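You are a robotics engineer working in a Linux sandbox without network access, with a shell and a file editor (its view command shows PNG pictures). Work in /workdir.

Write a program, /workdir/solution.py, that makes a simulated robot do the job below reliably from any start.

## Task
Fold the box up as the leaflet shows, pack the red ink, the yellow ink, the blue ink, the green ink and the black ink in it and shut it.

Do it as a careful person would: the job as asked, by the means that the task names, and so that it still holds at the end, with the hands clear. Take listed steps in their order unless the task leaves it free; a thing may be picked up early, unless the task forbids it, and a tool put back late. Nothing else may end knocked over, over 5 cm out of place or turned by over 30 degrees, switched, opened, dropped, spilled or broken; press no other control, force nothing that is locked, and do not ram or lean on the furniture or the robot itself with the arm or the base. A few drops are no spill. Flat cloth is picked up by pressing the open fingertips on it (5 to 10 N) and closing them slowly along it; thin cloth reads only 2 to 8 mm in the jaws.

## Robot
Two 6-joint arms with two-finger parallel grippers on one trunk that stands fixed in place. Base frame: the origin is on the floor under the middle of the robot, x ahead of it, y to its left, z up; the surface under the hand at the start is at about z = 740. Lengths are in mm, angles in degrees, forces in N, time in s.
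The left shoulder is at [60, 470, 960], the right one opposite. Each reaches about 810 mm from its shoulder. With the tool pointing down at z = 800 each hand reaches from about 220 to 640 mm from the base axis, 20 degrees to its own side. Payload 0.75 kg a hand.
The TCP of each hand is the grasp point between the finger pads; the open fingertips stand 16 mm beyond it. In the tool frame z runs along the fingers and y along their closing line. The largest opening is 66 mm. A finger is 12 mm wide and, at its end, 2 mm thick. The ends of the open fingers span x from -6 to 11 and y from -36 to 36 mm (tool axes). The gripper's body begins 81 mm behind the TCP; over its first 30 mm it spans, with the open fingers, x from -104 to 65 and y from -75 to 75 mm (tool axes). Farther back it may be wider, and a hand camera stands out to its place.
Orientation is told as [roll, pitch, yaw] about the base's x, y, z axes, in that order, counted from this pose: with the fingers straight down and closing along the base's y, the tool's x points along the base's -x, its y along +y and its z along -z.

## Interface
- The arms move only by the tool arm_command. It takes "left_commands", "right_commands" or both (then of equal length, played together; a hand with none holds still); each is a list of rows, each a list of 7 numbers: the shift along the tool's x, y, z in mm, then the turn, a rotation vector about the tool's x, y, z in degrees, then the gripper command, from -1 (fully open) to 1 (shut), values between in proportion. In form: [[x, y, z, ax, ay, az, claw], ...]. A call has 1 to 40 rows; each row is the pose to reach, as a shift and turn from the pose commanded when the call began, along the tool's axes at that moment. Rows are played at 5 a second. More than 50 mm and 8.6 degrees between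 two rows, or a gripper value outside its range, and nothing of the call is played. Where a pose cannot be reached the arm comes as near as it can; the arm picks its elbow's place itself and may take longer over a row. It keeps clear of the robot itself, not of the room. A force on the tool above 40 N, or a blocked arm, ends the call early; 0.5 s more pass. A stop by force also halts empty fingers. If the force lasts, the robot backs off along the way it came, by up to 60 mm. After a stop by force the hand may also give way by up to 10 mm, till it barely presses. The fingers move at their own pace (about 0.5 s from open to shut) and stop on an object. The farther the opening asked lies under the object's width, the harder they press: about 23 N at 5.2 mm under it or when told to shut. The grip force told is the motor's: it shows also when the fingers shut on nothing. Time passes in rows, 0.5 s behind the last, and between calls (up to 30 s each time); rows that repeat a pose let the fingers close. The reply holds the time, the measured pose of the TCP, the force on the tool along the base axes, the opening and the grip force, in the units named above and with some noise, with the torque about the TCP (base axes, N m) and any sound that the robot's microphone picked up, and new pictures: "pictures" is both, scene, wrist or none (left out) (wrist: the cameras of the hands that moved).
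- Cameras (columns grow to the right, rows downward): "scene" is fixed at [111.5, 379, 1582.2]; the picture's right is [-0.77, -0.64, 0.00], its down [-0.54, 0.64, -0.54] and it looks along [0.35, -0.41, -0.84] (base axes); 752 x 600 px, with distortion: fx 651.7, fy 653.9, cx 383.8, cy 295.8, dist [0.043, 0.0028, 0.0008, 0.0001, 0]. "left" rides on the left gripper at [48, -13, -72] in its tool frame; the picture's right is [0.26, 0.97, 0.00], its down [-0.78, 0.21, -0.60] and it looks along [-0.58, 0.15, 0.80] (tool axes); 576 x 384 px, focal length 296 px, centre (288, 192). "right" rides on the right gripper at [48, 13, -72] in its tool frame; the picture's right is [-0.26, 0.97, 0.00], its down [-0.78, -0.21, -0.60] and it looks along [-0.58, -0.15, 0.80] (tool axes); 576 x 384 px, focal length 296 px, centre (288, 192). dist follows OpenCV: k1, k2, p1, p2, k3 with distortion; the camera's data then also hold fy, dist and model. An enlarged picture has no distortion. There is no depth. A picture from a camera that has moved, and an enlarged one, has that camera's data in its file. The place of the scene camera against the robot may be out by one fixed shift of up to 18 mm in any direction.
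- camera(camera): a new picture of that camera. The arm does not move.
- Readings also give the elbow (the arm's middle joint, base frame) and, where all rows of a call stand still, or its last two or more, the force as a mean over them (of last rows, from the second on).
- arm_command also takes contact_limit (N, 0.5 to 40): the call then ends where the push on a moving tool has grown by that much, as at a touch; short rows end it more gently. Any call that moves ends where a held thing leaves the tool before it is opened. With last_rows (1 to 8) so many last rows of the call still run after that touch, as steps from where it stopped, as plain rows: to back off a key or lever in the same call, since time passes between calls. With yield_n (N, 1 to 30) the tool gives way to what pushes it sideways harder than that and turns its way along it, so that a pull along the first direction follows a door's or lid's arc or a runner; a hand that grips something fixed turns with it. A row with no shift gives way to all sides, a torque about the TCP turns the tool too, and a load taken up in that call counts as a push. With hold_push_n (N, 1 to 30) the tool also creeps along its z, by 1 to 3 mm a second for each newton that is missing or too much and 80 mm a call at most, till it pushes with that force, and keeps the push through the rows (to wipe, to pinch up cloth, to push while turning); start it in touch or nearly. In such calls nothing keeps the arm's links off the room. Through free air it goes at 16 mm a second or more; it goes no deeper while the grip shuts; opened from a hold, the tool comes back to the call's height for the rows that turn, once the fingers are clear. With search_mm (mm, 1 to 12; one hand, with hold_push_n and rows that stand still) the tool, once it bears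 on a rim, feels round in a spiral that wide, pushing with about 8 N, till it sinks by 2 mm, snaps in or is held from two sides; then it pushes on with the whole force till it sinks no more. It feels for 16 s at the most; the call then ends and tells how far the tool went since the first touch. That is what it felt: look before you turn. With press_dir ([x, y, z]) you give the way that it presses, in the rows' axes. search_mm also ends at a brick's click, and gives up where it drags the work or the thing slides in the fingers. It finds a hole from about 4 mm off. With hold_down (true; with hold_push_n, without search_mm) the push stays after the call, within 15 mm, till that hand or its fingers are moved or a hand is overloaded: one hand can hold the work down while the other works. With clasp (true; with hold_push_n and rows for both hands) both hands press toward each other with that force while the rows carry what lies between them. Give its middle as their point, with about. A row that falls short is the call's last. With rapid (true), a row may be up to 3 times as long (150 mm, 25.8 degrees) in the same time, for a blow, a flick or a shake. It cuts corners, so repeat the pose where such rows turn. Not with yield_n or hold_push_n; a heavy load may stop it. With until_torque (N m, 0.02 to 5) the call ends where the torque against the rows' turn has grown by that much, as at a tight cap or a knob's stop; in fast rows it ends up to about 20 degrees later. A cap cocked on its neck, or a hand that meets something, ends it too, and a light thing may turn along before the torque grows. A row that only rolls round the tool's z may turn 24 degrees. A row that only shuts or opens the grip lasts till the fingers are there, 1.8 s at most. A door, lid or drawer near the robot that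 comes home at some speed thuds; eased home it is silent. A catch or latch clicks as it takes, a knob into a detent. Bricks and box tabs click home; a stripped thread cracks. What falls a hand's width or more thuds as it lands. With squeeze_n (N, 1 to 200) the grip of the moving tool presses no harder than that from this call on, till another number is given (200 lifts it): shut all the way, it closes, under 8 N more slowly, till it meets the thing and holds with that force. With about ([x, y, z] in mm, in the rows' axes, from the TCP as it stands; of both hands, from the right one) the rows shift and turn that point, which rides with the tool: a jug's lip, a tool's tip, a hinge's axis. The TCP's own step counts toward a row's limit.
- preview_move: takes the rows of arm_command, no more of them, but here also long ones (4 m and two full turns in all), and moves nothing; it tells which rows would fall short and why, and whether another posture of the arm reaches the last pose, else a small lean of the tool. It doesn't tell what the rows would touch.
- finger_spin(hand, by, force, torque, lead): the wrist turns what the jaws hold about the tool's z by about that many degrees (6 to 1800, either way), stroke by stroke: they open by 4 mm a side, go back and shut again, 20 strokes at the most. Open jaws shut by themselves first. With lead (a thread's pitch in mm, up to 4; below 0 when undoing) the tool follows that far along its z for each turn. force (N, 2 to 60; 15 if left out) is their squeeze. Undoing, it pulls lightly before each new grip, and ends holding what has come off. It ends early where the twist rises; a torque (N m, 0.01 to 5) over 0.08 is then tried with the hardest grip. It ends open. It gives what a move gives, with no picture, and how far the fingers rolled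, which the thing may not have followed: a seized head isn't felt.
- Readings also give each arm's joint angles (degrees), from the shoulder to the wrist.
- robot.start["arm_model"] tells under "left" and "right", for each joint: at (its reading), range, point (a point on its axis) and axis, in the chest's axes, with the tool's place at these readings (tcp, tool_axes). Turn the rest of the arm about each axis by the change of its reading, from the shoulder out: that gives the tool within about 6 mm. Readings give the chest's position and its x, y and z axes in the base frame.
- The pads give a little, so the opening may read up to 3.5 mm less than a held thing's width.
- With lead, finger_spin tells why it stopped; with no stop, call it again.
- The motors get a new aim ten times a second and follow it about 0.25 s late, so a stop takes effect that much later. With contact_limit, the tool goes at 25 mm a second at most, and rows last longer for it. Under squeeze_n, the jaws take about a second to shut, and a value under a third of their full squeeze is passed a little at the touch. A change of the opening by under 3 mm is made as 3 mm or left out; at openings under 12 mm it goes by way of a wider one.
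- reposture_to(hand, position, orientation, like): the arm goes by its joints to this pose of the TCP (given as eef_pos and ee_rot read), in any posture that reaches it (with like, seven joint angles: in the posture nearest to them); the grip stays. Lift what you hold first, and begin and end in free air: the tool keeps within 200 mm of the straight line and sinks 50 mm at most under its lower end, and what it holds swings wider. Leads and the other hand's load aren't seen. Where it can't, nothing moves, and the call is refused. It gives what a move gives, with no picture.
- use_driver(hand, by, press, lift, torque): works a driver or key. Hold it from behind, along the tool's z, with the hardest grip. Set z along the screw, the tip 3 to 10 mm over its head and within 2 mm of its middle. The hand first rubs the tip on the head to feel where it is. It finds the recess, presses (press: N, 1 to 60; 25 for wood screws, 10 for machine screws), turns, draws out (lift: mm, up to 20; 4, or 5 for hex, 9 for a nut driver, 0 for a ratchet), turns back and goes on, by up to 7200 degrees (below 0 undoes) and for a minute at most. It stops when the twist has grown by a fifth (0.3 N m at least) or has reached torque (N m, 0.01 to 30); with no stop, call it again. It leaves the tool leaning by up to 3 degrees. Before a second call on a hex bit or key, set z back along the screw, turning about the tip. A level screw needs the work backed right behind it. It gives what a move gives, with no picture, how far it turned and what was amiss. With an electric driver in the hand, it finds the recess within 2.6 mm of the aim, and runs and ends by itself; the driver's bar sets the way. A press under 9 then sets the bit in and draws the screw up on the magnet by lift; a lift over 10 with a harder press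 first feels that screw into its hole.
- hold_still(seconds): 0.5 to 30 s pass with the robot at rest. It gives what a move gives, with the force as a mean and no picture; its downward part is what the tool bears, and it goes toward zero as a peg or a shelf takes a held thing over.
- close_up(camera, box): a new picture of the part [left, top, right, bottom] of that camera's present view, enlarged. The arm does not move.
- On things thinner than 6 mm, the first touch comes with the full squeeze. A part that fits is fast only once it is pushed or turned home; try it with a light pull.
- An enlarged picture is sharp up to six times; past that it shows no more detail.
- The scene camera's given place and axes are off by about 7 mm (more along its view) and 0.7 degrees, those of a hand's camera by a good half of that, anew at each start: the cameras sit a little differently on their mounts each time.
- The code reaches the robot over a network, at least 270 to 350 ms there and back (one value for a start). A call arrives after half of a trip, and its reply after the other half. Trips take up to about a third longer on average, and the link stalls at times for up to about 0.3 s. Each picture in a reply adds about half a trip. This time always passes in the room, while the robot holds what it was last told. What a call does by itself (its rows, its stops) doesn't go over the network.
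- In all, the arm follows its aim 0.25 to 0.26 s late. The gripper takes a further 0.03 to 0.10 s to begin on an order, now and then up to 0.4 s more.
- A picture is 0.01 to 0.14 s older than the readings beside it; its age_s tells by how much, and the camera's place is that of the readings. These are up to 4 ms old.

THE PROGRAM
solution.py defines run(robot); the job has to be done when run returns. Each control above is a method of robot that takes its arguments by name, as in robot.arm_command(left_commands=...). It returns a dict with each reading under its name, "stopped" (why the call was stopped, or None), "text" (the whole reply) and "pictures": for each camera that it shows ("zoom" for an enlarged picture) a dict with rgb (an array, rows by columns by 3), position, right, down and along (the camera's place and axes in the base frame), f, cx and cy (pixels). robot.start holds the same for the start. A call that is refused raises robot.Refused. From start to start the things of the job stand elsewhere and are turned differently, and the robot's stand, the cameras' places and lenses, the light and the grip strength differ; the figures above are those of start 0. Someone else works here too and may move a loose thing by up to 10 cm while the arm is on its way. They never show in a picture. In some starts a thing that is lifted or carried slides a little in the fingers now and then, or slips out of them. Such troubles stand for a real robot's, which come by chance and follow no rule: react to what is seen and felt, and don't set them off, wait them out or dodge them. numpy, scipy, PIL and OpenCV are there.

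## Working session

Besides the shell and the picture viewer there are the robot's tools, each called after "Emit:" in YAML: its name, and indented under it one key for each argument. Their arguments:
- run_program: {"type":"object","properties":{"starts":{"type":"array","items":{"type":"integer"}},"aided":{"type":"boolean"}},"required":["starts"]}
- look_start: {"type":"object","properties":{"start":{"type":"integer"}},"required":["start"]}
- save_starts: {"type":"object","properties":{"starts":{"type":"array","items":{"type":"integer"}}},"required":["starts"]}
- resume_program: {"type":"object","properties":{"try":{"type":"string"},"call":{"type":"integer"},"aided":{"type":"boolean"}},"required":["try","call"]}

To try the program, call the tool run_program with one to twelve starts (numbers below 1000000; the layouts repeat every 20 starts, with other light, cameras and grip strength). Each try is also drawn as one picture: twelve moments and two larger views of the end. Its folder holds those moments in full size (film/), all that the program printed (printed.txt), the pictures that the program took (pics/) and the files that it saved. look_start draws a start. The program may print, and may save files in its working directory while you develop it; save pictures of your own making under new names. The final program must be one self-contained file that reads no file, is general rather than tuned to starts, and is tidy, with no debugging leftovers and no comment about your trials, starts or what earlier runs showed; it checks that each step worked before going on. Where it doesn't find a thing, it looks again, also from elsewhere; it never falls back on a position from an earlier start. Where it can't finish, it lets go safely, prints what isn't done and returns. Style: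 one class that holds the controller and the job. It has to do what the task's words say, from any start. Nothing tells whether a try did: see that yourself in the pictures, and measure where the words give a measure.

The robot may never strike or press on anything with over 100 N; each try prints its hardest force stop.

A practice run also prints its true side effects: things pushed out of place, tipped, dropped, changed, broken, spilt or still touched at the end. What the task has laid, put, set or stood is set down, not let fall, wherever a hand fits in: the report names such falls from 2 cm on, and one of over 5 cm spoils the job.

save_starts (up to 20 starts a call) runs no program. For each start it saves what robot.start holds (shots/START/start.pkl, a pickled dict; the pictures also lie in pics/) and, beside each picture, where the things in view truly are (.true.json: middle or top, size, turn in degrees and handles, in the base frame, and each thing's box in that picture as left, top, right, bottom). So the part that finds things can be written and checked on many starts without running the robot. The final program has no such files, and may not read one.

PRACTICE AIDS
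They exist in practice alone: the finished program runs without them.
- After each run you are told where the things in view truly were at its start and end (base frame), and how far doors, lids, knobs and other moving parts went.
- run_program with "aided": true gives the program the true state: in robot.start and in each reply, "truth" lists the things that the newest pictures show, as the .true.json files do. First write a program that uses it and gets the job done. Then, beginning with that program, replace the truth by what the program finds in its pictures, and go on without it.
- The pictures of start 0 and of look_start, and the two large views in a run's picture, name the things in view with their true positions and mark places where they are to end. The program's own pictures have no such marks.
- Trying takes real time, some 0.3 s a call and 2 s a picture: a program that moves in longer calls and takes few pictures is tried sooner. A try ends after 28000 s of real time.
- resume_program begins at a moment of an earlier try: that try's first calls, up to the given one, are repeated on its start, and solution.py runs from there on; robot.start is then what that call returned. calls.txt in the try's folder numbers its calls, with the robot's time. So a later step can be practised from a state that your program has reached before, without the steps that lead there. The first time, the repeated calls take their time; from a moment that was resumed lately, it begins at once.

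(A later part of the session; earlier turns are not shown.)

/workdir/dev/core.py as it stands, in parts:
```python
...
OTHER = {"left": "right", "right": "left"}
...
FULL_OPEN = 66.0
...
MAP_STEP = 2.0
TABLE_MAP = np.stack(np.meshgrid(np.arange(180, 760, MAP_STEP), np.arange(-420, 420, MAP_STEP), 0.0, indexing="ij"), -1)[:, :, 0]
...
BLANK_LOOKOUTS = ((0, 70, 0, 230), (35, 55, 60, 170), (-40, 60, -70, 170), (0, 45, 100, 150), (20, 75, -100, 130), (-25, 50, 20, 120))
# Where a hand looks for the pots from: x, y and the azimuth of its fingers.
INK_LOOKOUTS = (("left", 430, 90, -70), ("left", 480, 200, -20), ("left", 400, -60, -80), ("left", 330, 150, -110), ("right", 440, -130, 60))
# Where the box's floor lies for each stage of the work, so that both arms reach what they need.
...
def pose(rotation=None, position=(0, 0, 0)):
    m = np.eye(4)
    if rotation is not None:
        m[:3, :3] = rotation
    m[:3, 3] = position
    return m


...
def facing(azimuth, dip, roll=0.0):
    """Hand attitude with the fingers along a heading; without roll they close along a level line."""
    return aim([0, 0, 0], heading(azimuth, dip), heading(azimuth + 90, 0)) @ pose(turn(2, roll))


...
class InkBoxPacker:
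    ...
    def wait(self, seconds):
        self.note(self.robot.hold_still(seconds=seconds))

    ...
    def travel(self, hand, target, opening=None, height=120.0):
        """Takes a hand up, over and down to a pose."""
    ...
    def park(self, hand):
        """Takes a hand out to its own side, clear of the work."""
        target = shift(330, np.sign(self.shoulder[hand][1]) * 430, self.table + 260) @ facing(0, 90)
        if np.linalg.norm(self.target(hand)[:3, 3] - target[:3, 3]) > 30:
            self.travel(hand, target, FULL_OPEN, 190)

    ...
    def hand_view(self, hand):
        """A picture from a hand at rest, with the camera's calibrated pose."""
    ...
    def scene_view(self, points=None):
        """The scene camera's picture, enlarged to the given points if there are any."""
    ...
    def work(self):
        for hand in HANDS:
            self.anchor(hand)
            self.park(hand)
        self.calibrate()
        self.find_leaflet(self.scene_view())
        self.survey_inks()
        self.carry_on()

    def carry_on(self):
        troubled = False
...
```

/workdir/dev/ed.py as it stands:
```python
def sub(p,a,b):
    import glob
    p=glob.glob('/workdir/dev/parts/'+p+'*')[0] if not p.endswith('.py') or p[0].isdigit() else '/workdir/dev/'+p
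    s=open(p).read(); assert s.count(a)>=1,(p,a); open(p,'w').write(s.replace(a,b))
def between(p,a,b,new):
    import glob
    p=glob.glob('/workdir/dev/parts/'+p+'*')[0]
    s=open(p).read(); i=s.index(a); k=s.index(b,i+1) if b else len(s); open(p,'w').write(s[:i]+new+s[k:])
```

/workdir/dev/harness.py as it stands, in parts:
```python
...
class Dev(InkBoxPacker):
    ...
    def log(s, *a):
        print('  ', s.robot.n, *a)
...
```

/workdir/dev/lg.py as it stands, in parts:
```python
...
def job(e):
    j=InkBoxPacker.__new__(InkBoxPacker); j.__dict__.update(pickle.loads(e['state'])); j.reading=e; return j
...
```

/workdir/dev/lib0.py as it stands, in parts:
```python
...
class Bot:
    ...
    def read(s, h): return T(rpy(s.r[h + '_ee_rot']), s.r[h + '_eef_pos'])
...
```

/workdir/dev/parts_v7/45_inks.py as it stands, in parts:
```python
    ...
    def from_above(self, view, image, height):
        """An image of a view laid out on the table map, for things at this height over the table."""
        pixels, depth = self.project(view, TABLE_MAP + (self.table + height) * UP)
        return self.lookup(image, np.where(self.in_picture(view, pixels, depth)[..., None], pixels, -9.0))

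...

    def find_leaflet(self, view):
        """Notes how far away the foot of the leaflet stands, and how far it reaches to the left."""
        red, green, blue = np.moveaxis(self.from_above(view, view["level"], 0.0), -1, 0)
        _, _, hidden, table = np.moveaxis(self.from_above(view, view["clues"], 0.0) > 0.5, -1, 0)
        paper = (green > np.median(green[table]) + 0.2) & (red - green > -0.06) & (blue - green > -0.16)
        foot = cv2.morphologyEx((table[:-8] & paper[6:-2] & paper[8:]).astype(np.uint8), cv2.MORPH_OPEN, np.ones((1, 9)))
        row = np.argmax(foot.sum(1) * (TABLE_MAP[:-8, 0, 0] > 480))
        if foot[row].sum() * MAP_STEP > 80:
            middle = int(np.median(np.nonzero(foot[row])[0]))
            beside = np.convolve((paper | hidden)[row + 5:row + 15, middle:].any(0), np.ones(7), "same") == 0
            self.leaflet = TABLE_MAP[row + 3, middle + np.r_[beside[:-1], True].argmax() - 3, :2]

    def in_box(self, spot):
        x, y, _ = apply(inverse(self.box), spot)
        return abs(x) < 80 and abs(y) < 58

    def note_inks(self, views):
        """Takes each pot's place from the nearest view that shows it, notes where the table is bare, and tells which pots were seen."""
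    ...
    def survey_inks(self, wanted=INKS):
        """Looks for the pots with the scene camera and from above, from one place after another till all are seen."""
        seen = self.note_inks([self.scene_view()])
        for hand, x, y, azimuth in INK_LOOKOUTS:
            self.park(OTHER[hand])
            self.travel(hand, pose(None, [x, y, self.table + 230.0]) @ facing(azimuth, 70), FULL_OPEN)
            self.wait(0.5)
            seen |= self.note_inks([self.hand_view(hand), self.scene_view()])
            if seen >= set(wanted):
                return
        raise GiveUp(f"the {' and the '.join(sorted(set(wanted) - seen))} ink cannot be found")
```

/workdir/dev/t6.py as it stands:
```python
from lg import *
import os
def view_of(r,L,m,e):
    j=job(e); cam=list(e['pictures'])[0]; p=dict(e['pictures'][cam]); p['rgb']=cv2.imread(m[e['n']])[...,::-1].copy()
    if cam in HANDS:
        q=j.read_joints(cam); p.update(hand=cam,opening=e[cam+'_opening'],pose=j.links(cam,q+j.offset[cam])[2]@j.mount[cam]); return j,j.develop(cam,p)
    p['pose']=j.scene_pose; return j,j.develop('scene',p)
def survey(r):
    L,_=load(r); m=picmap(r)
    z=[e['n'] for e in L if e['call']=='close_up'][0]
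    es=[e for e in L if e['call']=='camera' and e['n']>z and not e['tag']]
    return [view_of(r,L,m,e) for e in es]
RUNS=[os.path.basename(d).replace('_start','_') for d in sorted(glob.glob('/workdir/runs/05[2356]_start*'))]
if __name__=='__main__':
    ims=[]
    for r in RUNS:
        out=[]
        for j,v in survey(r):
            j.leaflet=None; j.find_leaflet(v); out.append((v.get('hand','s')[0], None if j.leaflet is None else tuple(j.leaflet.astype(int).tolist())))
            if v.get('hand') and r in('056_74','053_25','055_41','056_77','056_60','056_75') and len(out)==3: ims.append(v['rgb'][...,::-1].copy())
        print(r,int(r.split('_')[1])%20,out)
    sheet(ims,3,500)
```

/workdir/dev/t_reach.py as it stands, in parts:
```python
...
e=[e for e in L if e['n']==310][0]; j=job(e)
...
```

View /workdir/v.png

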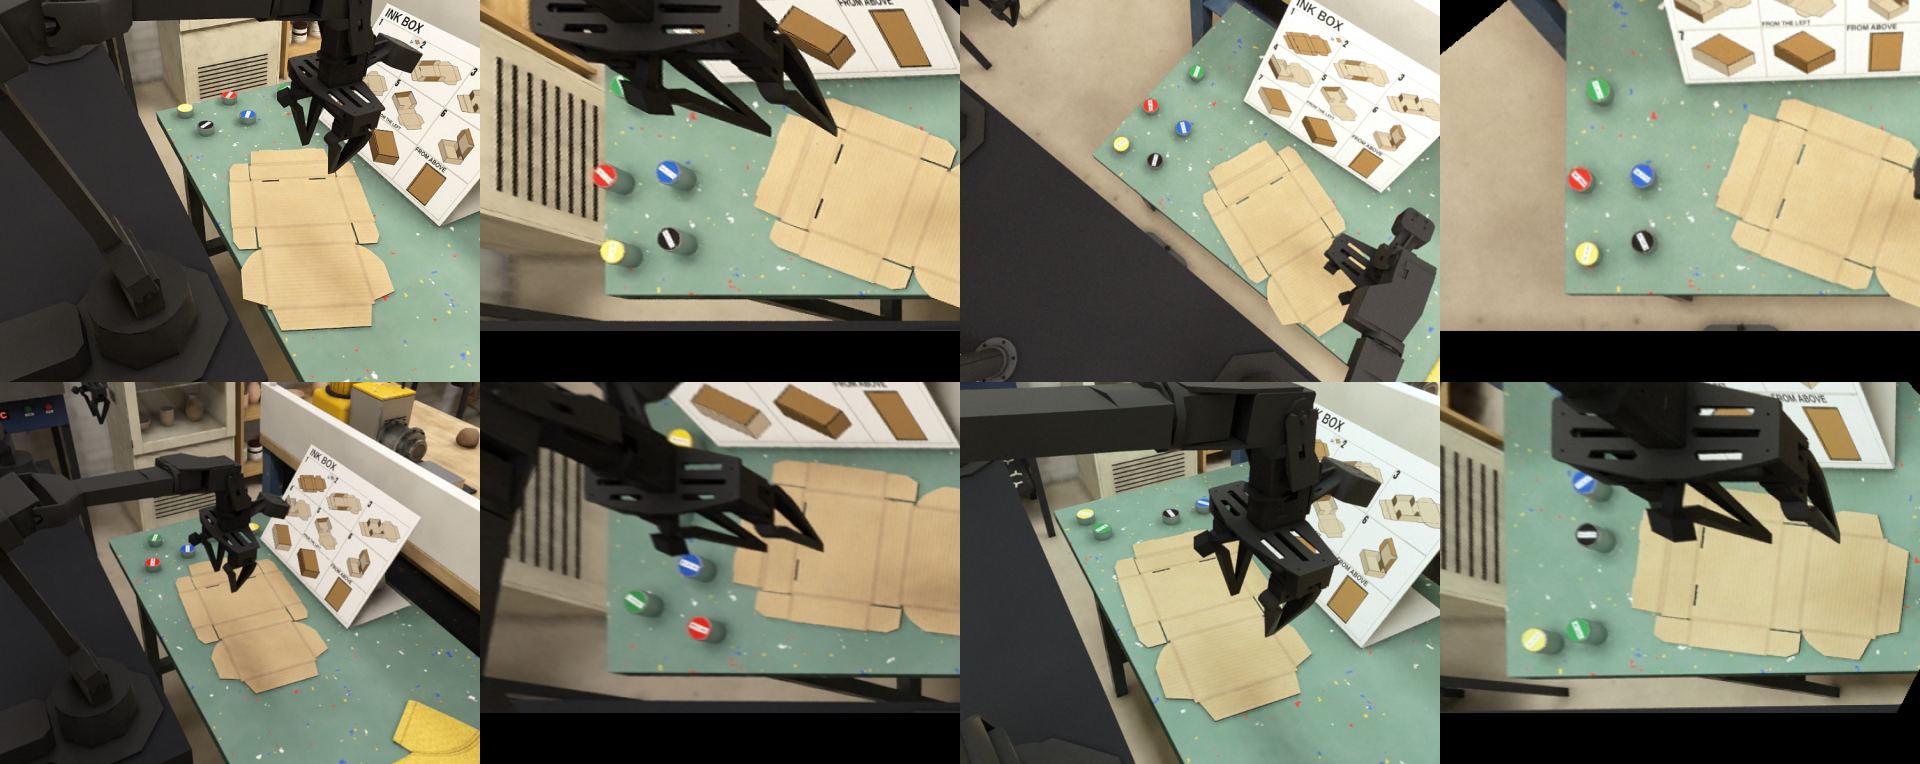

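```bash
cd /workdir/dev; python - <<'E'
s=open('t6.py').read()
s=s.replace("j=job(e); cam=","j=job(e); j.reading=[x for x in L if x['n']<=e['n'] and 'left_joint angles' in x][-1]; cam=").replace("opening=e[cam+'_opening']","opening=j.reading[cam+'_opening']")
open('t6.py','w').write(s)
E
rm /workdir/v.png; python t6.py
```

```text
052_1 1 [('s', (608, 52)), ('s', (608, 52)), ('l', (608, 42)), ('s', (608, 52))]
052_10 10 [('s', (636, 102)), ('s', (636, 102)), ('l', (638, 102)), ('s', (636, 178))]
052_14 14 [('s', (616, -4)), ('s', (616, -4)), ('l', (616, -16)), ('s', (616, -4))]
052_15 15 [('s', (560, -92)), ('s', (560, -92)), ('l', (564, -106)), ('s', (560, -92))]
052_16 16 [('s', (646, 50)), ('s', (644, 50)), ('l', (642, 34)), ('s', (646, 50))]
052_2 2 [('s', (612, 20)), ('s', (612, 18)), ('l', (598, 10)), ('s', (612, 20))]
052_3 3 [('s', (600, 8)), ('s', (600, 8)), ('l', (598, -8)), ('s', (622, -100))]
052_4 4 [('s', (590, 46)), ('s', (590, 46)), ('l', (590, 48)), ('s', (590, 46))]
052_6 6 [('s', (586, 90)), ('s', (586, 88)), ('l', (588, 86)), ('s', (586, 90))]
052_7 7 [('s', (636, 10)), ('s', (636, 10)), ('l', (638, -2)), ('s', (636, 10))]
052_8 8 [('s', (648, 52)), ('s', (648, 52)), ('l', (650, 48)), ('s', (648, 52))]
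052_9 9 [('s', (636, 4)), ('s', (636, 4)), ('l', (640, 12)), ('s', (636, 4))]
053_21 1 [('s', (608, 40)), ('s', (608, 40)), ('l', (608, 42)), ('s', (604, 58))]
053_23 3 [('s', (596, 2)), ('s', (596, 2)), ('l', (596, -8)), ('s', (596, 2))]
053_24 4 [('s', (586, 52)), ('s', (586, 50)), ('l', (592, 60)), ('s', (586, 348))]
053_25 5 [('s', (644, 412)), ('s', (644, 412)), ('l', (642, -8)), ('s', (644, 412))]
053_27 7 [('s', (636, 6)), ('s', (636, 6)), ('l', (640, -2)), ('s', (636, 6))]
053_29 9 [('s', (638, 8)), ('s', (638, 8)), ('l', (640, 0)), ('s', (638, 8))]
053_30 10 [('s', (638, 102)), ('s', (638, 102)), ('l', (640, 102)), ('s', (638, 144))]
053_33 13 [('s', (554, -86)), ('s', (554, -86)), ('l', (548, -90)), ('s', (558, -174))]
053_35 15 [('s', (562, -92)), ('s', (562, -92)), ('l', (564, -106)), ('s', (562, -92))]
053_36 16 [('s', (644, 46)), ('s', (644, 46)), ('l', (642, 32)), ('s', (644, 46))]
053_37 17 [('s', (640, -78)), ('s', (640, -78)), ('l', (640, -114)), ('s', (640, -78))]
053_39 19 [('s', (590, 60)), ('s', (590, 60)), ('l', (594, 60)), ('s', (590, 60))]
055_41 1 [('s', (608, -218)), ('s', (608, -216)), ('l', (608, 42)), ('s', (608, -214))]
055_43 3 [('s', (596, 10)), ('s', (608, -84)), ('l', (602, -10)), ('s', (608, -84))]
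055_45 5 [('s', (640, -6)), ('s', (640, -6)), ('l', (644, -10)), ('s', (640, 54))]
055_47 7 [('s', (636, 6)), ('s', (636, 6)), ('l', (638, -2)), ('s', (636, 6))]
055_49 9 [('s', (638, 2)), ('s', (638, 2)), ('l', (644, -2)), ('s', (638, 2))]
055_52 12 [('s', (588, 62)), ('s', (588, 62)), ('l', (594, 48)), ('s', (588, 62))]
055_54 14 [('s', (618, -4)), ('s', (618, -4)), ('l', (620, -18)), ('s', (618, -2))]
055_57 17 [('s', (636, -104)), ('s', (636, -104)), ('l', (642, -116)), ('s', (636, -104))]
056_60 0 [('s', (620, 100)), ('s', (620, 100)), ('l', (624, 98)), ('s', (622, 100))]
056_62 2 [('s', (602, 14)), ('s', (598, 6)), ('l', (598, 16)), ('s', (598, 14))]
056_63 3 [('s', (602, 6)), ('s', (602, 6)), ('l', (596, -8)), ('s', (602, 6))]
056_66 6 [('s', (584, 94)), ('s', (584, 94)), ('l', (586, 78)), ('s', (586, 94))]
056_67 7 [('s', (636, 2)), ('s', (636, 2)), ('l', (640, -2)), ('s', (636, 2))]
056_68 8 [('s', (648, 54)), ('s', (648, 54)), ('l', (652, 48)), ('s', (648, 54))]
056_71 11 [('s', (590, 56)), ('s', (590, 56)), ('l', (592, 52)), ('s', (590, 388))]
056_72 12 [('s', (594, 58)), ('s', (594, 58)), ('l', (594, 62)), ('s', (590, 58))]
056_74 14 [('s', None), ('s', None), ('l', (622, -20)), ('s', None)]
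056_75 15 [('s', (562, -96)), ('s', (562, -96)), ('l', (564, -106)), ('s', (562, -96))]
056_77 17 [('s', (636, -96)), ('s', (636, -96)), ('l', (642, -114)), ('s', (636, -96))]
056_78 18 [('s', (636, -6)), ('s', (636, -6)), ('l', (638, 4)), ('s', (636, -6))]
```

```bash
cd /workdir/dev; python - <<'E'
from ed import *
between('45','    def find_leaflet(self, view):','    def in_box(self, spot):','''    def look_from(self, hand, x, y, azimuth):
        """A picture of the table from a hand high above it."""
        self.park(OTHER[hand])
        self.travel(hand, pose(None, [x, y, self.table + 230.0]) @ facing(azimuth, 70), FULL_OPEN)
        self.wait(0.5)
        return self.hand_view(hand)

    def find_leaflet(self):
        """Notes how far away the foot of the leaflet stands, and how far it reaches to the left."""
        for lookout in TABLE_LOOKOUTS:
            view = self.look_from(*lookout)
            red, green, blue = np.moveaxis(self.from_above(view, view["level"], 0.0), -1, 0)
            _, _, hidden, table = np.moveaxis(self.from_above(view, view["clues"], 0.0) > 0.5, -1, 0)
            paper = (green > np.median(green[table]) + 0.2) & (red - green > -0.06) & (blue - green > -0.16)
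            foot = cv2.morphologyEx((table[:-8] & paper[6:-2] & paper[8:]).astype(np.uint8), cv2.MORPH_OPEN, np.ones((1, 9)))
            row = np.argmax(foot.sum(1) * (TABLE_MAP[:-8, 0, 0] > 480))
            if foot[row].sum() * MAP_STEP > 80:
                middle = int(np.median(np.nonzero(foot[row])[0]))
                beside = np.convolve((paper | hidden)[row + 5:row + 15, middle:].any(0), np.ones(7), "same") == 0
                self.leaflet = TABLE_MAP[row + 3, middle + np.r_[beside[:-1], True].argmax(), :2]
                return

''')
sub('45','''        for hand, x, y, azimuth in INK_LOOKOUTS:
            self.park(OTHER[hand])
            self.travel(hand, pose(None, [x, y, self.table + 230.0]) @ facing(azimuth, 70), FULL_OPEN)
            self.wait(0.5)
            seen |= self.note_inks([self.hand_view(hand), self.scene_view()])
''','''        for lookout in TABLE_LOOKOUTS:
            seen |= self.note_inks([self.look_from(*lookout), self.scene_view()])
''')
sub('00','# Where a hand looks for the pots from: x, y and the azimuth of its fingers.\nINK_LOOKOUTS','# Where a hand looks for the pots and the leaflet from: x, y and the azimuth of its fingers.\nTABLE_LOOKOUTS')
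sub('90','''        self.find_leaflet(self.scene_view())
        self.survey_inks()
''','''        self.survey_inks()
        self.find_leaflet()
        self.log("leaflet", self.leaflet)
''')
E
cat ed.py; grep -n "def find_leaflet" -B8 -A20 parts/45_inks.py | head -50; grep -n "leaflet\|LOOKOUTS" dry.py; python build.py dev
```

```text
def sub(p,a,b):
    import glob
    p=glob.glob('/workdir/dev/parts/'+p+'*')[0] if not p.endswith('.py') or p[0].isdigit() else '/workdir/dev/'+p
    s=open(p).read(); assert s.count(a)>=1,(p,a); open(p,'w').write(s.replace(a,b))
def between(p,a,b,new):
    import glob
    p=glob.glob('/workdir/dev/parts/'+p+'*')[0]
    s=open(p).read(); i=s.index(a); k=s.index(b,i+1) if b else len(s); open(p,'w').write(s[:i]+new+s[k:])
62-
63-    def look_from(self, hand, x, y, azimuth):
64-        """A picture of the table from a hand high above it."""
65-        self.park(OTHER[hand])
66-        self.travel(hand, pose(None, [x, y, self.table + 230.0]) @ facing(azimuth, 70), FULL_OPEN)
67-        self.wait(0.5)
68-        return self.hand_view(hand)
69-
70:    def find_leaflet(self):
71-        """Notes how far away the foot of the leaflet stands, and how far it reaches to the left."""
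72-        for lookout in TABLE_LOOKOUTS:
73-            view = self.look_from(*lookout)
74-            red, green, blue = np.moveaxis(self.from_above(view, view["level"], 0.0), -1, 0)
75-            _, _, hidden, table = np.moveaxis(self.from_above(view, view["clues"], 0.0) > 0.5, -1, 0)
76-            paper = (green > np.median(green[table]) + 0.2) & (red - green > -0.06) & (blue - green > -0.16)
77-            foot = cv2.morphologyEx((table[:-8] & paper[6:-2] & paper[8:]).astype(np.uint8), cv2.MORPH_OPEN, np.ones((1, 9)))
78-            row = np.argmax(foot.sum(1) * (TABLE_MAP[:-8, 0, 0] > 480))
79-            if foot[row].sum() * MAP_STEP > 80:
80-                middle = int(np.median(np.nonzero(foot[row])[0]))
81-                beside = np.convolve((paper | hidden)[row + 5:row + 15, middle:].any(0), np.ones(7), "same") == 0
82-                self.leaflet = TABLE_MAP[row + 3, middle + np.r_[beside[:-1], True].argmax(), :2]
83-                return
84-
85-    def in_box(self, spot):
86-        x, y, _ = apply(inverse(self.box), spot)
87-        return abs(x) < 80 and abs(y) < 58
88-
89-    def note_inks(self, views):
90-        """Takes each pot's place from the nearest view that shows it, notes where the table is bare, and tells which pots were seen."""
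15:    j.leaflet=LEAF[n]
62:            for l in BLANK_LOOKOUTS: view_blank(h,*l)
65:        for hand,x,y,az in INK_LOOKOUTS: j.park(OTHER[hand]); j.travel(hand,pose(None,[x,y,970.])@facing(az,65),FULL_OPEN)
```

```bash
cd /workdir/dev; sed -i 's/INK_LOOKOUTS/TABLE_LOOKOUTS/' dry.py; python build.py dev; grep -n "vary\|^RESUME" /workdir/solution.py | cut -c1-120; python -c "import ast;ast.parse(open('/workdir/solution.py').read())"; python - <<'E'
from t6 import *
for r in ('056_74','053_25','055_41','056_77'):
    for j,v in survey(r):
        if v.get('hand'):
            j.look_from=lambda *a: v; j.find_leaflet(); print(r,j.leaflet); break
E
timeout 200 python dry.py 14,17 | tail -20
```

```text
1815:    def vary(s, *options):
1816:        v = options[int(abs(s.shoulder['left'][0] * 1000) + sum(p[0] for p in s.inks.values()) / 3) % len(options)]
1874:RESUME=None
056_74 [622. -14.]
053_25 [642.  -2.]
055_41 [608.  48.]
056_77 [ 642. -108.]
# 14 time 1242 [] [' green left -0.5 [593. 135. 747.] [407.2 -53.8 750. ] [ 0.3 -0.2 -0.9]', ' black right 3.7 [333.  57. 747.] [366.  -81.1 750. ] [ 0.1  0.2 -1. ]']
    fold the near front ear in hands=16[56,-92,23]
    crease the front wall's top hands=16[0,-66,7]
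    roll the front wall in till it clicks hands=19[44,-95,131]
    raise the back wall rlow=20[0,261,13]
# 17 time 1258 [] [' black left -0.3 [568.   2. 747.] [366.  -81.1 750. ] [ 0.4 -0.3 -0.9]']
    cal rdq=13[83,63,106]
    fold the near front ear in hands=16[56,-92,23]
    crease the front wall's top hands=16[0,-66,7]
    roll the front wall in till it clicks hands=19[44,-95,131]
    raise the back wall rlow=20[0,261,13]
```

Emit:
run_program:
  starts: [81,84,85,89,90,93,96,99,83,87,94,98]
  aided: true

```text
start 81: the program ran to its end; ended at 1417 s after 696 calls; force stops 0; side effects: none; picture: runs/060_start81/film.png
truly, at the start (base frame, mm): box middle [423.0, -106.0, 741.0], turned 172.0 degrees; red ink middle [642.0, 124.0, 750.0], turned 53.0 degrees; box inside top [423.0, -108.0, 743.0], turned 172.0 degrees; yellow ink middle [303.0, 217.0, 750.0], turned -44.0 degrees; blue ink middle [568.0, 130.0, 750.0], turned -56.0 degrees; green ink middle [318.0, 143.0, 750.0], turned 23.0 degrees; black ink middle [478.0, 125.0, 750.0], turned 89.0 degrees; box back wall middle [410.0, -201.0, 741.0], turned to -0.0 degrees (shut 90.0, open 0.0); box right side middle [308.0, -90.0, 741.0], turned to 0.0 degrees (shut 90.0, open 0.0); box right back ear middle [295.0, -185.0, 741.0], turned to 0.0 degrees (shut 90.0, open 0.0); box lid middle [397.0, -291.0, 741.0], turned to -0.0 degrees (shut 90.0, open 0.0); box front wall middle [436.0, -12.0, 741.0], turned to -0.0 degrees (shut 90.0, open 0.0); box left side middle [537.0, -122.0, 741.0], turned to 0.0 degrees (shut 90.0, open 0.0); box left back ear middle [524.0, -217.0, 741.0], turned to 0.0 degrees (shut 90.0, open 0.0); box right lid wing middle [293.0, -279.0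, 741.0], turned to 0.0 degrees (shut 90.0, open 0.0); box right front ear middle [322.0, 6.0, 741.0], turned to -0.0 degrees (shut 90.0, open 0.0)
truly, at the end (base frame, mm): box middle [363.0, -84.0, 741.0], turned 179.0 degrees; box inside top [363.0, -85.0, 743.0], turned 179.0 degrees; box back wall middle [361.0, -156.0, 766.0], turned to 87.5 degrees (shut 90.0, open 0.0); box right back ear middle [297.0, -151.0, 766.0], turned to 89.5 degrees (shut 90.0, open 0.0); box left back ear middle [426.0, -154.0, 766.0], turned to 89.5 degrees (shut 90.0, open 0.0); box lid middle [363.0, -91.0, 787.0], turned to 94.7 degrees (shut 90.0, open 0.0); box right lid wing middle [275.0, -86.0, 769.0], turned to 87.8 degrees (shut 90.0, open 0.0); box right side middle [271.0, -81.0, 766.0], turned to 89.6 degrees (shut 90.0, open 0.0); box left lid wing middle [450.0, -91.0, 769.0], turned to 88.9 degrees (shut 90.0, open 0.0); box left side middle [455.0, -86.0, 766.0], turned to 89.6 degrees (shut 90.0, open 0.0)
truly, parts that move: box back wall turns from 90 (shut) to 0 (open) degrees: -0 at the start, -0.7 to 90.5 on the way, 87.5 at the end; box right side turns from 90 (shut) to 0 (open) degrees: 0 at the start, 0 to 146.4 on the way, 89.6 at the end; box right back ear turns from 90 (shut) to 0 (open) degrees: 0 at the start, -27.9 to 141.4 on the way, 89.5 at the end; box lid turns from 90 (shut) to 0 (open) degrees: -0 at the start, -14.2 to 94.7 on the way, 94.7 at the end; box front wall turns from 90 (shut) to 0 (open) degrees: -0 at the start, -0.9 to 90.4 on the way, 89.5 at the end; box left side turns from 90 (shut) to 0 (open) degrees: 0 at the start, 0 to 137.5 on the way, 89.6 at the end; box left back ear turns from 90 (shut) to 0 (open) degrees: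 0 at the start, -6.1 to 142.9 on the way, 89.5 at the end; box right lid wing turns from 90 (shut) to 0 (open) degrees: 0 at the start, -0.5 to 142.2 on the way, 87.8 at the end
se is now the measured one']
Trying to pack the yellow ink: stopped in row 11 (left hand): the held thing left the tool; the commanded pose is now the measured one
== 549 t1140 find the box again
   565 see q0.88 (366 -81 180) bw:32 lid:-7 flap:79 nbe:86 nW:87 fbe:87 fW:90 e(1 2 1) bw+5 lid-7 flap+6 | 
   567 inks red[ 322 -105]e1 yellow[253  99]e3 blue[568 136]e4 green[318 146]e4
== 567 t1167 pack the yellow ink
   567 carry yellow left 7.2 [252.6  99.2 746.9] [ 407.9 -109.1  749.9] [-0.2 -0.5 -0.9]
   572 inks yellow[252  96]e4
   574 took [ 117 -171    7] F [ 4 -4  4]  d(-1 -2 -1) op40/33
   585 inks yellow[ 406 -110]e1
   588 see q0.92 (367 -82 180)  e(-0 4 1)  | 
   588 packed yellow 2.5203081881415788
== 588 t1213 pack the blue ink
   588 carry blue left 8.8 [568.4 136.  746.9] [324.5 -55.8 749.9] [ 0.1 -0.1 -1. ]
   593 inks blue[568 136]e4
   595 took [-198 -219    7] F [ 2 -1  5]  d(0 -4 -1) op41/33
   606 inks red[ 322 -107]e2 blue[324 -57]e2
   609 see q0.88 (366 -81 180)  e(0 2 1)  | 
   609 packed blue 2.4955028680259668
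== 609 t1249 pack the green ink
   609 carry green right 3.0 [317.6 146.  746.9] [408.7 -54.8 749.9] [ 0.2  0.5 -0.9]
   615 inks green[321 148]e2
   617 took [  49 -226    7] F [ 4 12  3]  d(-0 -2 -1) op40/33
   628 inks green[410 -55]e3 black[481 134]e5
   631 see q0.90 (366 -81 180)  e(-0 2 1) bw+5 | 
   631 packed green 1.5256033885487559
== 631 t1292 pack the black ink
   631 carry black left 0.3 [481.1 133.6 746.9] [365.4 -81.7 749.9] [ 0.3 -0.2 -0.9]
   637 inks black[479 131]e3
   639 took [-107 -212    5] F [ 6 -4  2]  d(-0 -2 -1) op41/33
   650 inks yellow[ 407 -109]e1 green[410 -57]e1 black[370 -83]e1
   653 see q0.90 (367 -83 180)  e(-0 4 1)  | 
   653 packed black 4.036183097477043
== 653 t1331 shut the lid
   662 see q0.93 (366 -82 180)  e(0 4 1) bw+6 | 
   665 up [ -1  85 100] F [5 4 4] bw=89 lid=6 fbe=90 d(-0 0 -1) op61/0
   666 ajar [-1 52 53] F [4 2 8] nbe=90 lid=61 iw=97 d(-0 0 -1) op64/2
   670 see q0.83 (365 -82 180)  e(1 -1 1)  | 
   671 at flap [  1 -71 100] F [ 6 -7  3]  d(-1 1 -1) op50/0
   672 bent [  1 -52  80] F [  6 -11   3] lid=64 flap=117 d(-1 1 -1) op50/0
   673 tuck 70 [  0 -53  70] F [-1 -1  3] lid=68 d(-1 1 -1) op50/0
   674 tuck 79 [  1 -56  56] F [ 0 -1  3] lid=79 d(-1 1 -1) op50/0
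   675 off [   4 -104   85] F [-6  7 -6] bw=86 flap=92 d(-1 -1 -2) op50/0
   676 down [-1 50 30] F [3 2 8] lid=93 flap=87 d(-1 -1 -2) op65/3
   684 see q0.89 (366 -83 179) lid:91 e(0 3 0) fbe-10 | 
END t1417 696

start 84: the program ran to its end; ended at 1326 s after 692 calls; force stops 9, the hardest at 40 N; side effects: none; picture: runs/060_start84/film.png
truly, at the start (base frame, mm): box middle [429.0, -182.0, 741.0], turned 179.0 degrees; red ink middle [392.0, 164.0, 750.0], turned 130.0 degrees; box inside top [429.0, -184.0, 743.0], turned 179.0 degrees; yellow ink middle [282.0, 188.0, 750.0], turned 66.0 degrees; blue ink middle [524.0, 110.0, 750.0], turned -58.0 degrees; green ink middle [303.0, 55.0, 750.0], turned 103.0 degrees; black ink middle [390.0, 72.0, 750.0], turned -116.0 degrees; box right side middle [314.0, -181.0, 741.0], turned to 0.0 degrees (shut 90.0, open 0.0); box back wall middle [428.0, -278.0, 741.0], turned to -0.0 degrees (shut 90.0, open 0.0); box right back ear middle [313.0, -276.0, 741.0], turned to 0.0 degrees (shut 90.0, open 0.0); box front wall middle [430.0, -86.0, 741.0], turned to -0.0 degrees (shut 90.0, open 0.0); box right front ear middle [315.0, -83.0, 741.0], turned to -0.0 degrees (shut 90.0, open 0.0); box wall top middle [431.0, -59.0, 741.0], turned to -0.0 degrees (shut 90.0, open 0.0); box inner wall middle [431.0, -32.0, 741.0], turned to 0.0 degrees (shut 90.0, open 0.0); box left side middle [545.0, -183.0, 741.0], turned to 0.0 degrees (shut 90.0, open 0.0); box lid middle [427.0, -368.0, 741.0], turned to -0.0 degrees (shut 90.0, open 0.0)
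truly, at the end (base frame, mm): box middle [343.0, -106.0, 742.0], turned -178.0 degrees; red ink middle [392.0, 164.0, 750.0], turned 130.0 degrees; box inside top [343.0, -108.0, 743.0], turned -178.0 degrees; yellow ink middle [282.0, 188.0, 750.0], turned 66.0 degrees; blue ink middle [524.0, 110.0, 750.0], turned -58.0 degrees; green ink middle [303.0, 55.0, 750.0], turned 103.0 degrees; black ink middle [390.0, 72.0, 750.0], turned -116.0 degrees; box lid flap middle [355.0, -378.0, 742.0], turned to 0.4 degrees (shut 90.0, open 0.0); box lid middle [351.0, -292.0, 742.0], turned to -0.1 degrees (shut 90.0, open 0.0); box right lid wing middle [246.0, -300.0, 742.0], turned to 0.6 degrees (shut 90.0, open 0.0); box left lid wing middle [456.0, -291.0, 742.0], turned to 0.3 degrees (shut 90.0, open 0.0); box right back ear middle [273.0, -182.0, 772.0], turned to 81.4 degrees (shut 90.0, open 0.0); box back wall middle [347.0, -202.0, 742.0], turned to 0.0 degrees (shut 90.0, open 0.0); box left back ear middle [414.0, -175.0, 769.0], turned to 81.8 degrees (shut 90.0, open 0.0); box right side middle [244.0, -111.0, 765.0], turned to 72.4 degrees (shut 90.0, open 0.0); box left side middle [438.0, -102.0, 765.0], turned to 82.0 degrees (shut 90.0, open 0.0)
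truly, parts that move: box right side turns from 90 (shut) to 0 (open) degrees: 0 at the start, 0 to 118.2 on the way, 72.4 at the end; box back wall turns from 90 (shut) to 0 (open) degrees: -0 at the start, -0.4 to 0.8 on the way, 0 at the end; box right back ear turns from 90 (shut) to 0 (open) degrees: 0 at the start, 0 to 141.2 on the way, 81.4 at the end; box front wall turns from 90 (shut) to 0 (open) degrees: -0 at the start, -0.1 to 91.5 on the way, 51.6 at the end; box right front ear turns from 90 (shut) to 0 (open) degrees: -0 at the start, -0 to 144.5 on the way, 85.3 at the end; box wall top turns from 90 (shut) to 0 (open) degrees: -0 at the start, -0.9 to 67.5 on the way, 36.2 at the end; box inner wall turns from 90 (shut) to 0 (open) degrees: 0 at the start, -0.8 to 122.8 on the way, 67.7 at the end; box left side turns from 90 (shut) to 0 (open) degrees: 0 at the start, 0 to 137.3 on the way, 82 at the end
92 (346 -120 181)  e(0 0 0) nfe+11 wt+20 iw-20 | ffe=84
Trying to roll the front wall in till it clicks: the left hand has not arrived
== 574 t1108 find the box again
   592 VISION q0.90 (342 -105 181) fw:47 wt:53 iw:55 ns:71 nfe:93 nbe:81 fs:83 ffe:91 fbe:81 e(1 0 0) nfe+10 wt+20 iw-14 ffe+7 | 
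   594 inks yellow[277 188]e4 blue[520 112]e3 green[300  55]e3 black[386  73]e3
== 594 t1143 roll the front wall in till it clicks
   601 VISION q0.95 (342 -105 181)  e(1 -0 0) nfe+11 wt+18 iw-18 | 
   610 VISION q0.96 (342 -106 181)  e(1 1 0) nfe+10 wt+20 iw-19 | 
   612 rolled [ 50 -55  45] F [ 6 -5 18] ns=92 fw=90 nfe=144 d(-1 -2 -0) op41/4
   ! 614 ['stopped in row 5 (left hand): the force on the tool passed its limit at 40 N (the readings are from after the ']
   618 pinched [ 44 -76  55] F [ 5 -9 10] ns=82 fw=78 nfe=114 wt=42 iw=62 d(-2 22 1) op2/2
   620 wiped 10 [ 44 -73  53] F [ 4 -2 38] nfe=119 wt=61 iw=41 d(-3 22 1) op2/2
   ! 621 ['stopped in row 1 (left hand): the force on the tool passed its limit at 40 N (the readings are from after the ']
   625 pinched [ 44 -76  55] F [ 2 -5 11] nfe=113 wt=42 iw=64 d(-3 22 1) op3/3
   627 wiped 10 [ 44 -72  53] F [ 4 -1 39] ns=86 nfe=120 wt=65 iw=39 fs=85 d(-3 22 1) op3/3
   ! 628 ['stopped in row 1 (left hand): the force on the tool passed its limit at 40 N (the readings are from after the ']
   632 pinched [ 44 -77  55] F [ 4 -9  9] nfe=107 wt=45 iw=63 d(-3 22 1) op3/3
   634 wiped 10 [ 43 -73  53] F [ 3 -2 38] nfe=113 wt=68 iw=37 d(-3 22 1) op3/3
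   ! 635 ['stopped in row 1 (left hand): the force on the tool passed its limit at 40 N (the readings are from after the ']
   646 VISION q0.78 (346 -126 183) fw:53 wt:67 iw:35 e(0 -3 1) wt+31 iw-33 | ns=73 fw=52 nfe=86 wt=36 iw=68 fs=82
== 646 t1236 roll the front wall in till it clicks
   653 VISION q0.91 (345 -129 183)  e(1 -1 1) wt+21 iw-22 | 
Trying to roll the front wall in till it clicks: the left hand has not arrived
== 662 t1267 find the box again
   680 VISION q0.93 (341 -107 183) fw:48 wt:53 iw:54 ns:72 nfe:94 nbe:80 fs:83 ffe:91 fbe:81 e(1 0 1) nfe+9 wt+17 iw-13 ffe+8 | 
   682 inks yellow[277 188]e4 blue[520 112]e4 green[299  55]e3 black[386  73]e3
Stopped: could not roll the front wall in till it clicks. Not done: roll the front wall in till it clicks; raise the back wall; fold the near wing in; fold the far wing in; fold the flap; pack the red ink; pack the yellow ink; pack the blue ink; pack the green ink; pack the black ink; shut the lid.
END t1325 692

start 85: the program ran to its end; ended at 1320 s after 681 calls; force stops 0; side effects: none; picture: runs/060_start85/film.png
truly, at the start (base frame, mm): box middle [466.0, -205.0, 741.0], turned 173.0 degrees; red ink middle [316.0, 10.0, 750.0], turned -113.0 degrees; box inside top [466.0, -207.0, 743.0], turned 173.0 degrees; yellow ink middle [635.0, 45.0, 750.0], turned 78.0 degrees; blue ink middle [423.0, 27.0, 750.0], turned -112.0 degrees; green ink middle [360.0, 119.0, 750.0], turned -123.0 degrees; black ink middle [519.0, 69.0, 750.0], turned 98.0 degrees; box right side middle [352.0, -191.0, 741.0], turned to 0.0 degrees (shut 90.0, open 0.0); box right front ear middle [364.0, -94.0, 741.0], turned to -0.0 degrees (shut 90.0, open 0.0); box right back ear middle [340.0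, -285.0, 741.0], turned to 0.0 degrees (shut 90.0, open 0.0); box inner wall middle [485.0, -56.0, 741.0], turned to 0.0 degrees (shut 90.0, open 0.0); box wall top middle [481.0, -83.0, 741.0], turned to -0.0 degrees (shut 90.0, open 0.0); box front wall middle [478.0, -110.0, 741.0], turned to -0.0 degrees (shut 90.0, open 0.0); box back wall middle [455.0, -300.0, 741.0], turned to -0.0 degrees (shut 90.0, open 0.0); box right lid wing middle [339.0, -380.0, 741.0], turned to 0.0 degrees (shut 90.0, open 0.0); box lid middle [444.0, -390.0, 741.0], turned to -0.0 degrees (shut 90.0, open 0.0)
truly, at the end (base frame, mm): box middle [364.0, -76.0, 741.0], turned -179.0 degrees; box inside top [364.0, -78.0, 743.0], turned -179.0 degrees; box back wall middle [366.0, -149.0, 766.0], turned to 87.5 degrees (shut 90.0, open 0.0); box right back ear middle [301.0, -146.0, 766.0], turned to 89.4 degrees (shut 90.0, open 0.0); box left back ear middle [430.0, -143.0, 766.0], turned to 89.4 degrees (shut 90.0, open 0.0); box lid middle [364.0, -83.0, 787.0], turned to 94.9 degrees (shut 90.0, open 0.0); box right lid wing middle [277.0, -83.0, 768.0], turned to 87.8 degrees (shut 90.0, open 0.0); box right side middle [273.0, -78.0, 766.0], turned to 89.7 degrees (shut 90.0, open 0.0); box left lid wing middle [452.0, -79.0, 768.0], turned to 87.8 degrees (shut 90.0, open 0.0); box left side middle [456.0, -74.0, 766.0], turned to 89.7 degrees (shut 90.0, open 0.0)
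truly, parts that move: box right side turns from 90 (shut) to 0 (open) degrees: 0 at the start, 0 to 134.4 on the way, 89.7 at the end; box right front ear turns from 90 (shut) to 0 (open) degrees: -0 at the start, -0.5 to 142.4 on the way, 89.6 at the end; box right back ear turns from 90 (shut) to 0 (open) degrees: 0 at the start, -0.5 to 144.1 on the way, 89.4 at the end; box inner wall turns from 90 (shut) to 0 (open) degrees: 0 at the start, -0.5 to 108.9 on the way, 98.2 at the end; box wall top turns from 90 (shut) to 0 (open) degrees: -0 at the start, -0.3 to 97.1 on the way, 80.9 at the end; box front wall turns from 90 (shut) to 0 (open) degrees: -0 at the start, -0.1 to 90.5 on the way, 89.5 at the end; box back wall turns from 90 (shut) to 0 (open) degrees: -0 at the start, -0.6 to 90.5 on the way, 87.5 at the end; box right lid wing turns from 90 (shut) to 0 (open) degrees: 0 at the start, 0 to 146.6 on the way, 87.8 at the end
ck the red ink
   532 see q0.86 (367 -81 180)  e(0 1 -1)  | bw=29
   532 carry red left 8.2 [310.1  57.8 746.8] [ 325.  -109.5  749.8] [ 0.2 -0.3 -0.9]
   536 inks red[310  57]e1 green[366 115]e3
   538 took [  53 -139    6] F [ 1 -2  2]  d(-0 -1 1) op41/33
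   549 inks red[ 325 -112]e1
   552 see q0.91 (367 -81 180)  e(0 -0 -1)  | 
   552 packed red 2.8248333868869064
== 552 t1090 pack the yellow ink
   552 carry yellow left 4.0 [640.4  39.8 746.8] [ 409.5 -109.   749.8] [ 0.5 -0.5 -0.7]
   557 inks yellow[640  40]e2
   559 took [-274 -114    7] F [10 -6  5]  d(-0 0 1) op40/33
   570 inks yellow[ 408 -112]e2
   573 see q0.93 (368 -81 180)  e(-1 0 -1)  | 
   573 packed yellow 3.2557642242394103
== 573 t1125 pack the blue ink
   573 carry blue left 8.8 [425.   51.3 746.8] [325.4 -55.6 749.8] [ 0.1 -0.1 -1. ]
   578 inks blue[425  51]e2
   580 took [ -61 -130    8] F [1 0 6]  d(1 -0 1) op40/33
   591 inks red[ 326 -113]e1 blue[325 -57]e1
   594 see q0.92 (367 -81 180)  e(0 0 -1)  | 
   594 packed blue 1.2808812057873247
== 594 t1157 pack the green ink
   594 carry green right 5.6 [365.6 114.6 746.8] [408.8 -54.8 749.8] [ 0.2  0.3 -0.9]
   600 inks green[366 116]e4 black[528  64]e6
   602 took [  -1 -198    4] F [ -8 -13   6]  d(-0 -0 1) op40/33
   613 inks yellow[ 408 -111]e2 green[410 -54]e3 black[526  66]e4
   616 see q0.94 (367 -81 181)  e(-0 -0 -0)  | 
   616 packed green 0.7283733051062196
== 616 t1199 pack the black ink
   616 carry black left 0.5 [525.5  66.1 746.8] [368.3 -82.1 749.8] [ 0.3 -0.2 -0.9]
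   622 inks black[523  64]e1
   624 took [-158 -142    3] F [ 4 -3  2]  d(0 0 0) op40/32
   635 inks red[ 321 -119]e2 yellow[ 407 -111]e1 green[412 -53]e1 black[370 -83]e1
   638 see q0.92 (368 -82 181)  e(-0 1 -0)  | 
   638 packed black 1.2423002855126977
== 638 t1238 shut the lid
   647 see q0.89 (367 -81 180)  e(0 -0 -1)  | 
   650 up [ 2 85 98] F [8 4 4] bw=90 lid=6 d(-0 1 1) op60/0
   651 ajar [ 2 54 52] F [7 4 5] lid=62 fbe=90 d(-0 1 1) op63/2
   655 see q0.84 (366 -81 181)  e(1 -1 -0)  | nbe=90
   656 at flap [  1 -73  95] F [ 5 -6  4]  d(-1 1 0) op50/0
   657 bent [  1 -53  75] F [  5 -11   4] flap=118 d(-1 1 0) op50/0
   658 tuck 70 [ -2 -54  69] F [ 0 -1  3] lid=71 d(-1 1 0) op50/0
   659 tuck 79 [  0 -58  54] F [ 2 -3  3] lid=79 d(-1 2 0) op50/0
   660 off [  -2 -104   88] F [-6  7 -6] flap=94 d(-1 1 0) op50/0
   661 down [ 1 50 29] F [ 4  5 10] lid=94 flap=86 d(-1 0 0) op63/2
   669 see q0.91 (367 -82 181) lid:93 e(-0 1 0)  | 
END t1320 681

start 89: the program ran to its end; ended at 1226 s after 653 calls; force stops 0; side effects: none; picture: runs/060_start89/film.png
truly, at the start (base frame, mm): box middle [436.0, -200.0, 741.0], turned -164.0 degrees; red ink middle [318.0, 92.0, 750.0], turned -92.0 degrees; box inside top [437.0, -201.0, 743.0], turned -164.0 degrees; yellow ink middle [375.0, 18.0, 750.0], turned -112.0 degrees; blue ink middle [501.0, 179.0, 750.0], turned -119.0 degrees; green ink middle [392.0, 104.0, 750.0], turned -10.0 degrees; black ink middle [520.0, 98.0, 750.0], turned -48.0 degrees; box right side middle [325.0, -231.0, 741.0], turned to 0.0 degrees (shut 90.0, open 0.0); box front wall middle [410.0, -108.0, 741.0], turned to -0.0 degrees (shut 90.0, open 0.0); box right front ear middle [299.0, -137.0,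 741.0], turned to -0.0 degrees (shut 90.0, open 0.0); box wall top middle [403.0, -81.0, 741.0], turned to -0.0 degrees (shut 90.0, open 0.0); box inner wall middle [396.0, -55.0, 741.0], turned to 0.0 degrees (shut 90.0, open 0.0); box back wall middle [462.0, -292.0, 741.0], turned to -0.0 degrees (shut 90.0, open 0.0); box right back ear middle [351.0, -323.0, 741.0], turned to 0.0 degrees (shut 90.0, open 0.0); box left side middle [548.0, -169.0, 741.0], turned to 0.0 degrees (shut 90.0, open 0.0); box left front ear middle [521.0, -75.0, 741.0], turned to -0.0 degrees (shut 90.0, open 0.0)
truly, at the end (base frame, mm): box middle [367.0, -80.0, 741.0], turned 180.0 degrees; box inside top [367.0, -82.0, 743.0], turned 180.0 degrees; box back wall middle [367.0, -153.0, 766.0], turned to 87.5 degrees (shut 90.0, open 0.0); box right back ear middle [302.0, -149.0, 766.0], turned to 89.4 degrees (shut 90.0, open 0.0); box left back ear middle [432.0, -149.0, 766.0], turned to 89.4 degrees (shut 90.0, open 0.0); box lid middle [367.0, -88.0, 787.0], turned to 94.7 degrees (shut 90.0, open 0.0); box right lid wing middle [280.0, -85.0, 769.0], turned to 87.8 degrees (shut 90.0, open 0.0); box right side middle [276.0, -80.0, 766.0], turned to 89.7 degrees (shut 90.0, open 0.0); box left lid wing middle [455.0, -86.0, 769.0], turned to 88.0 degrees (shut 90.0, open 0.0); box left side middle [459.0, -81.0, 766.0], turned to 89.7 degrees (shut 90.0, open 0.0)
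truly, parts that move: box right side turns from 90 (shut) to 0 (open) degrees: 0 at the start, 0 to 131.8 on the way, 89.7 at the end; box front wall turns from 90 (shut) to 0 (open) degrees: -0 at the start, -0.3 to 90.5 on the way, 89.5 at the end; box right front ear turns from 90 (shut) to 0 (open) degrees: -0 at the start, -0.2 to 140.4 on the way, 89.6 at the end; box wall top turns from 90 (shut) to 0 (open) degrees: -0 at the start, -1.2 to 90 on the way, 80.5 at the end; box inner wall turns from 90 (shut) to 0 (open) degrees: 0 at the start, -0.9 to 108.6 on the way, 98.6 at the end; box back wall turns from 90 (shut) to 0 (open) degrees: -0 at the start, -0.7 to 90.5 on the way, 87.5 at the end; box right back ear turns from 90 (shut) to 0 (open) degrees: 0 at the start, 0 to 141.8 on the way, 89.4 at the end; box left side turns from 90 (shut) to 0 (open) degrees: 0 at the start, 0 to 137.1 on the way, 89.7 at the end
e q0.85 (366 -83 180)  e(1 2 -0)  | bw=31
   504 carry red left 8.2 [315.8  90.9 746.4] [ 323.9 -110.8  749.4] [ 0.2 -0.3 -0.9]
   508 inks red[318  90]e1 yellow[440  49]e1 blue[500 177]e2
   510 took [  49 -172    6] F [ 1 -2  6]  d(-1 -2 0) op41/33
   521 inks red[ 323 -113]e1
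   524 see q0.91 (365 -81 180)  e(1 1 -0)  | 
   524 packed red 3.7627431998613368
== 524 t1007 pack the yellow ink
   524 carry yellow left 7.8 [440.3  49.4 746.4] [ 407.7 -109.8  749.4] [ 0.3 -0.4 -0.9]
   529 inks yellow[440  50]e0 black[519  98]e1
   531 took [ -73 -130    7] F [ 7 -7  4]  d(-1 -1 0) op40/33
   542 inks yellow[ 408 -111]e1
   545 see q0.93 (365 -82 180)  e(1 2 -0)  | 
   545 packed yellow 0.6478689158546852
== 545 t1039 pack the blue ink
   545 carry blue left 8.8 [499.7 177.1 746.4] [323.2 -56.  749.4] [ 0.1 -0.1 -1. ]
   550 inks blue[500 180]e1
   552 took [-135 -260    7] F [0 0 7]  d(-1 -2 0) op41/33
   563 inks red[ 324 -113]e1 blue[323 -57]e1
   566 see q0.90 (365 -82 180)  e(1 1 -0)  | 
   566 packed blue 0.6354598373673868
== 566 t1072 pack the green ink
   566 carry green right 2.2 [390.2 104.  746.4] [407.6 -56.1 749.4] [ 0.2  0.4 -0.9]
   572 inks green[392 107]e4
   574 took [ -23 -191    7] F [ 7 11  4]  d(-1 -1 0) op40/33
   585 inks yellow[ 409 -110]e2 green[406 -60]e2 black[523 107]e10
   588 see q0.89 (365 -81 180)  e(2 1 -0)  | 
   588 packed green 5.179843681233466
== 588 t1112 pack the black ink
   588 carry black left 0.1 [522.9 106.8 746.4] [364.  -82.4 749.4] [ 0.3 -0.2 -0.9]
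   594 inks black[520  99]e2
   596 took [-152 -180    5] F [ 7 -7  3]  d(-2 -1 0) op41/34
   607 inks red[ 323 -115]e0 yellow[ 408 -112]e0 green[412 -61]e1 black[363 -84]e1
   610 see q0.93 (365 -82 180)  e(1 1 0)  | 
   610 packed black 3.63575610284368
== 610 t1149 shut the lid
   619 see q0.92 (366 -83 180)  e(1 2 -0)  | 
   622 up [ 0 87 98] F [6 4 4] bw=89 lid=6 d(-1 -1 0) op60/0
   623 ajar [ 0 53 53] F [5 5 7] lid=62 fbe=90 d(-1 0 0) op63/2
   627 see q0.91 (366 -83 180)  e(1 1 -0)  | nbe=90
   628 at flap [  1 -72  93] F [ 6 -7  4]  d(-1 -1 0) op50/0
   629 bent [  1 -52  73] F [  6 -10   4] lid=66 flap=120 d(-1 -1 0) op50/0
   630 tuck 70 [ -1 -52  69] F [ 1 -3  3] lid=70 d(-1 -1 0) op50/0
   631 tuck 79 [  0 -56  56] F [-2 -1  3] lid=80 d(-1 -1 0) op50/0
   632 off [   0 -104   86] F [-7  7 -6] bw=86 flap=92 d(-1 -2 0) op50/0
   633 down [ 1 51 29] F [5 3 9] lid=95 flap=85 d(-1 -2 0) op63/2
   641 see q0.91 (366 -83 180) lid:93 e(1 2 0)  | 
END t1226 653

start 90: the program ran to its end; ended at 1301 s after 664 calls; force stops 0; side effects: none; picture: runs/060_start90/film.png
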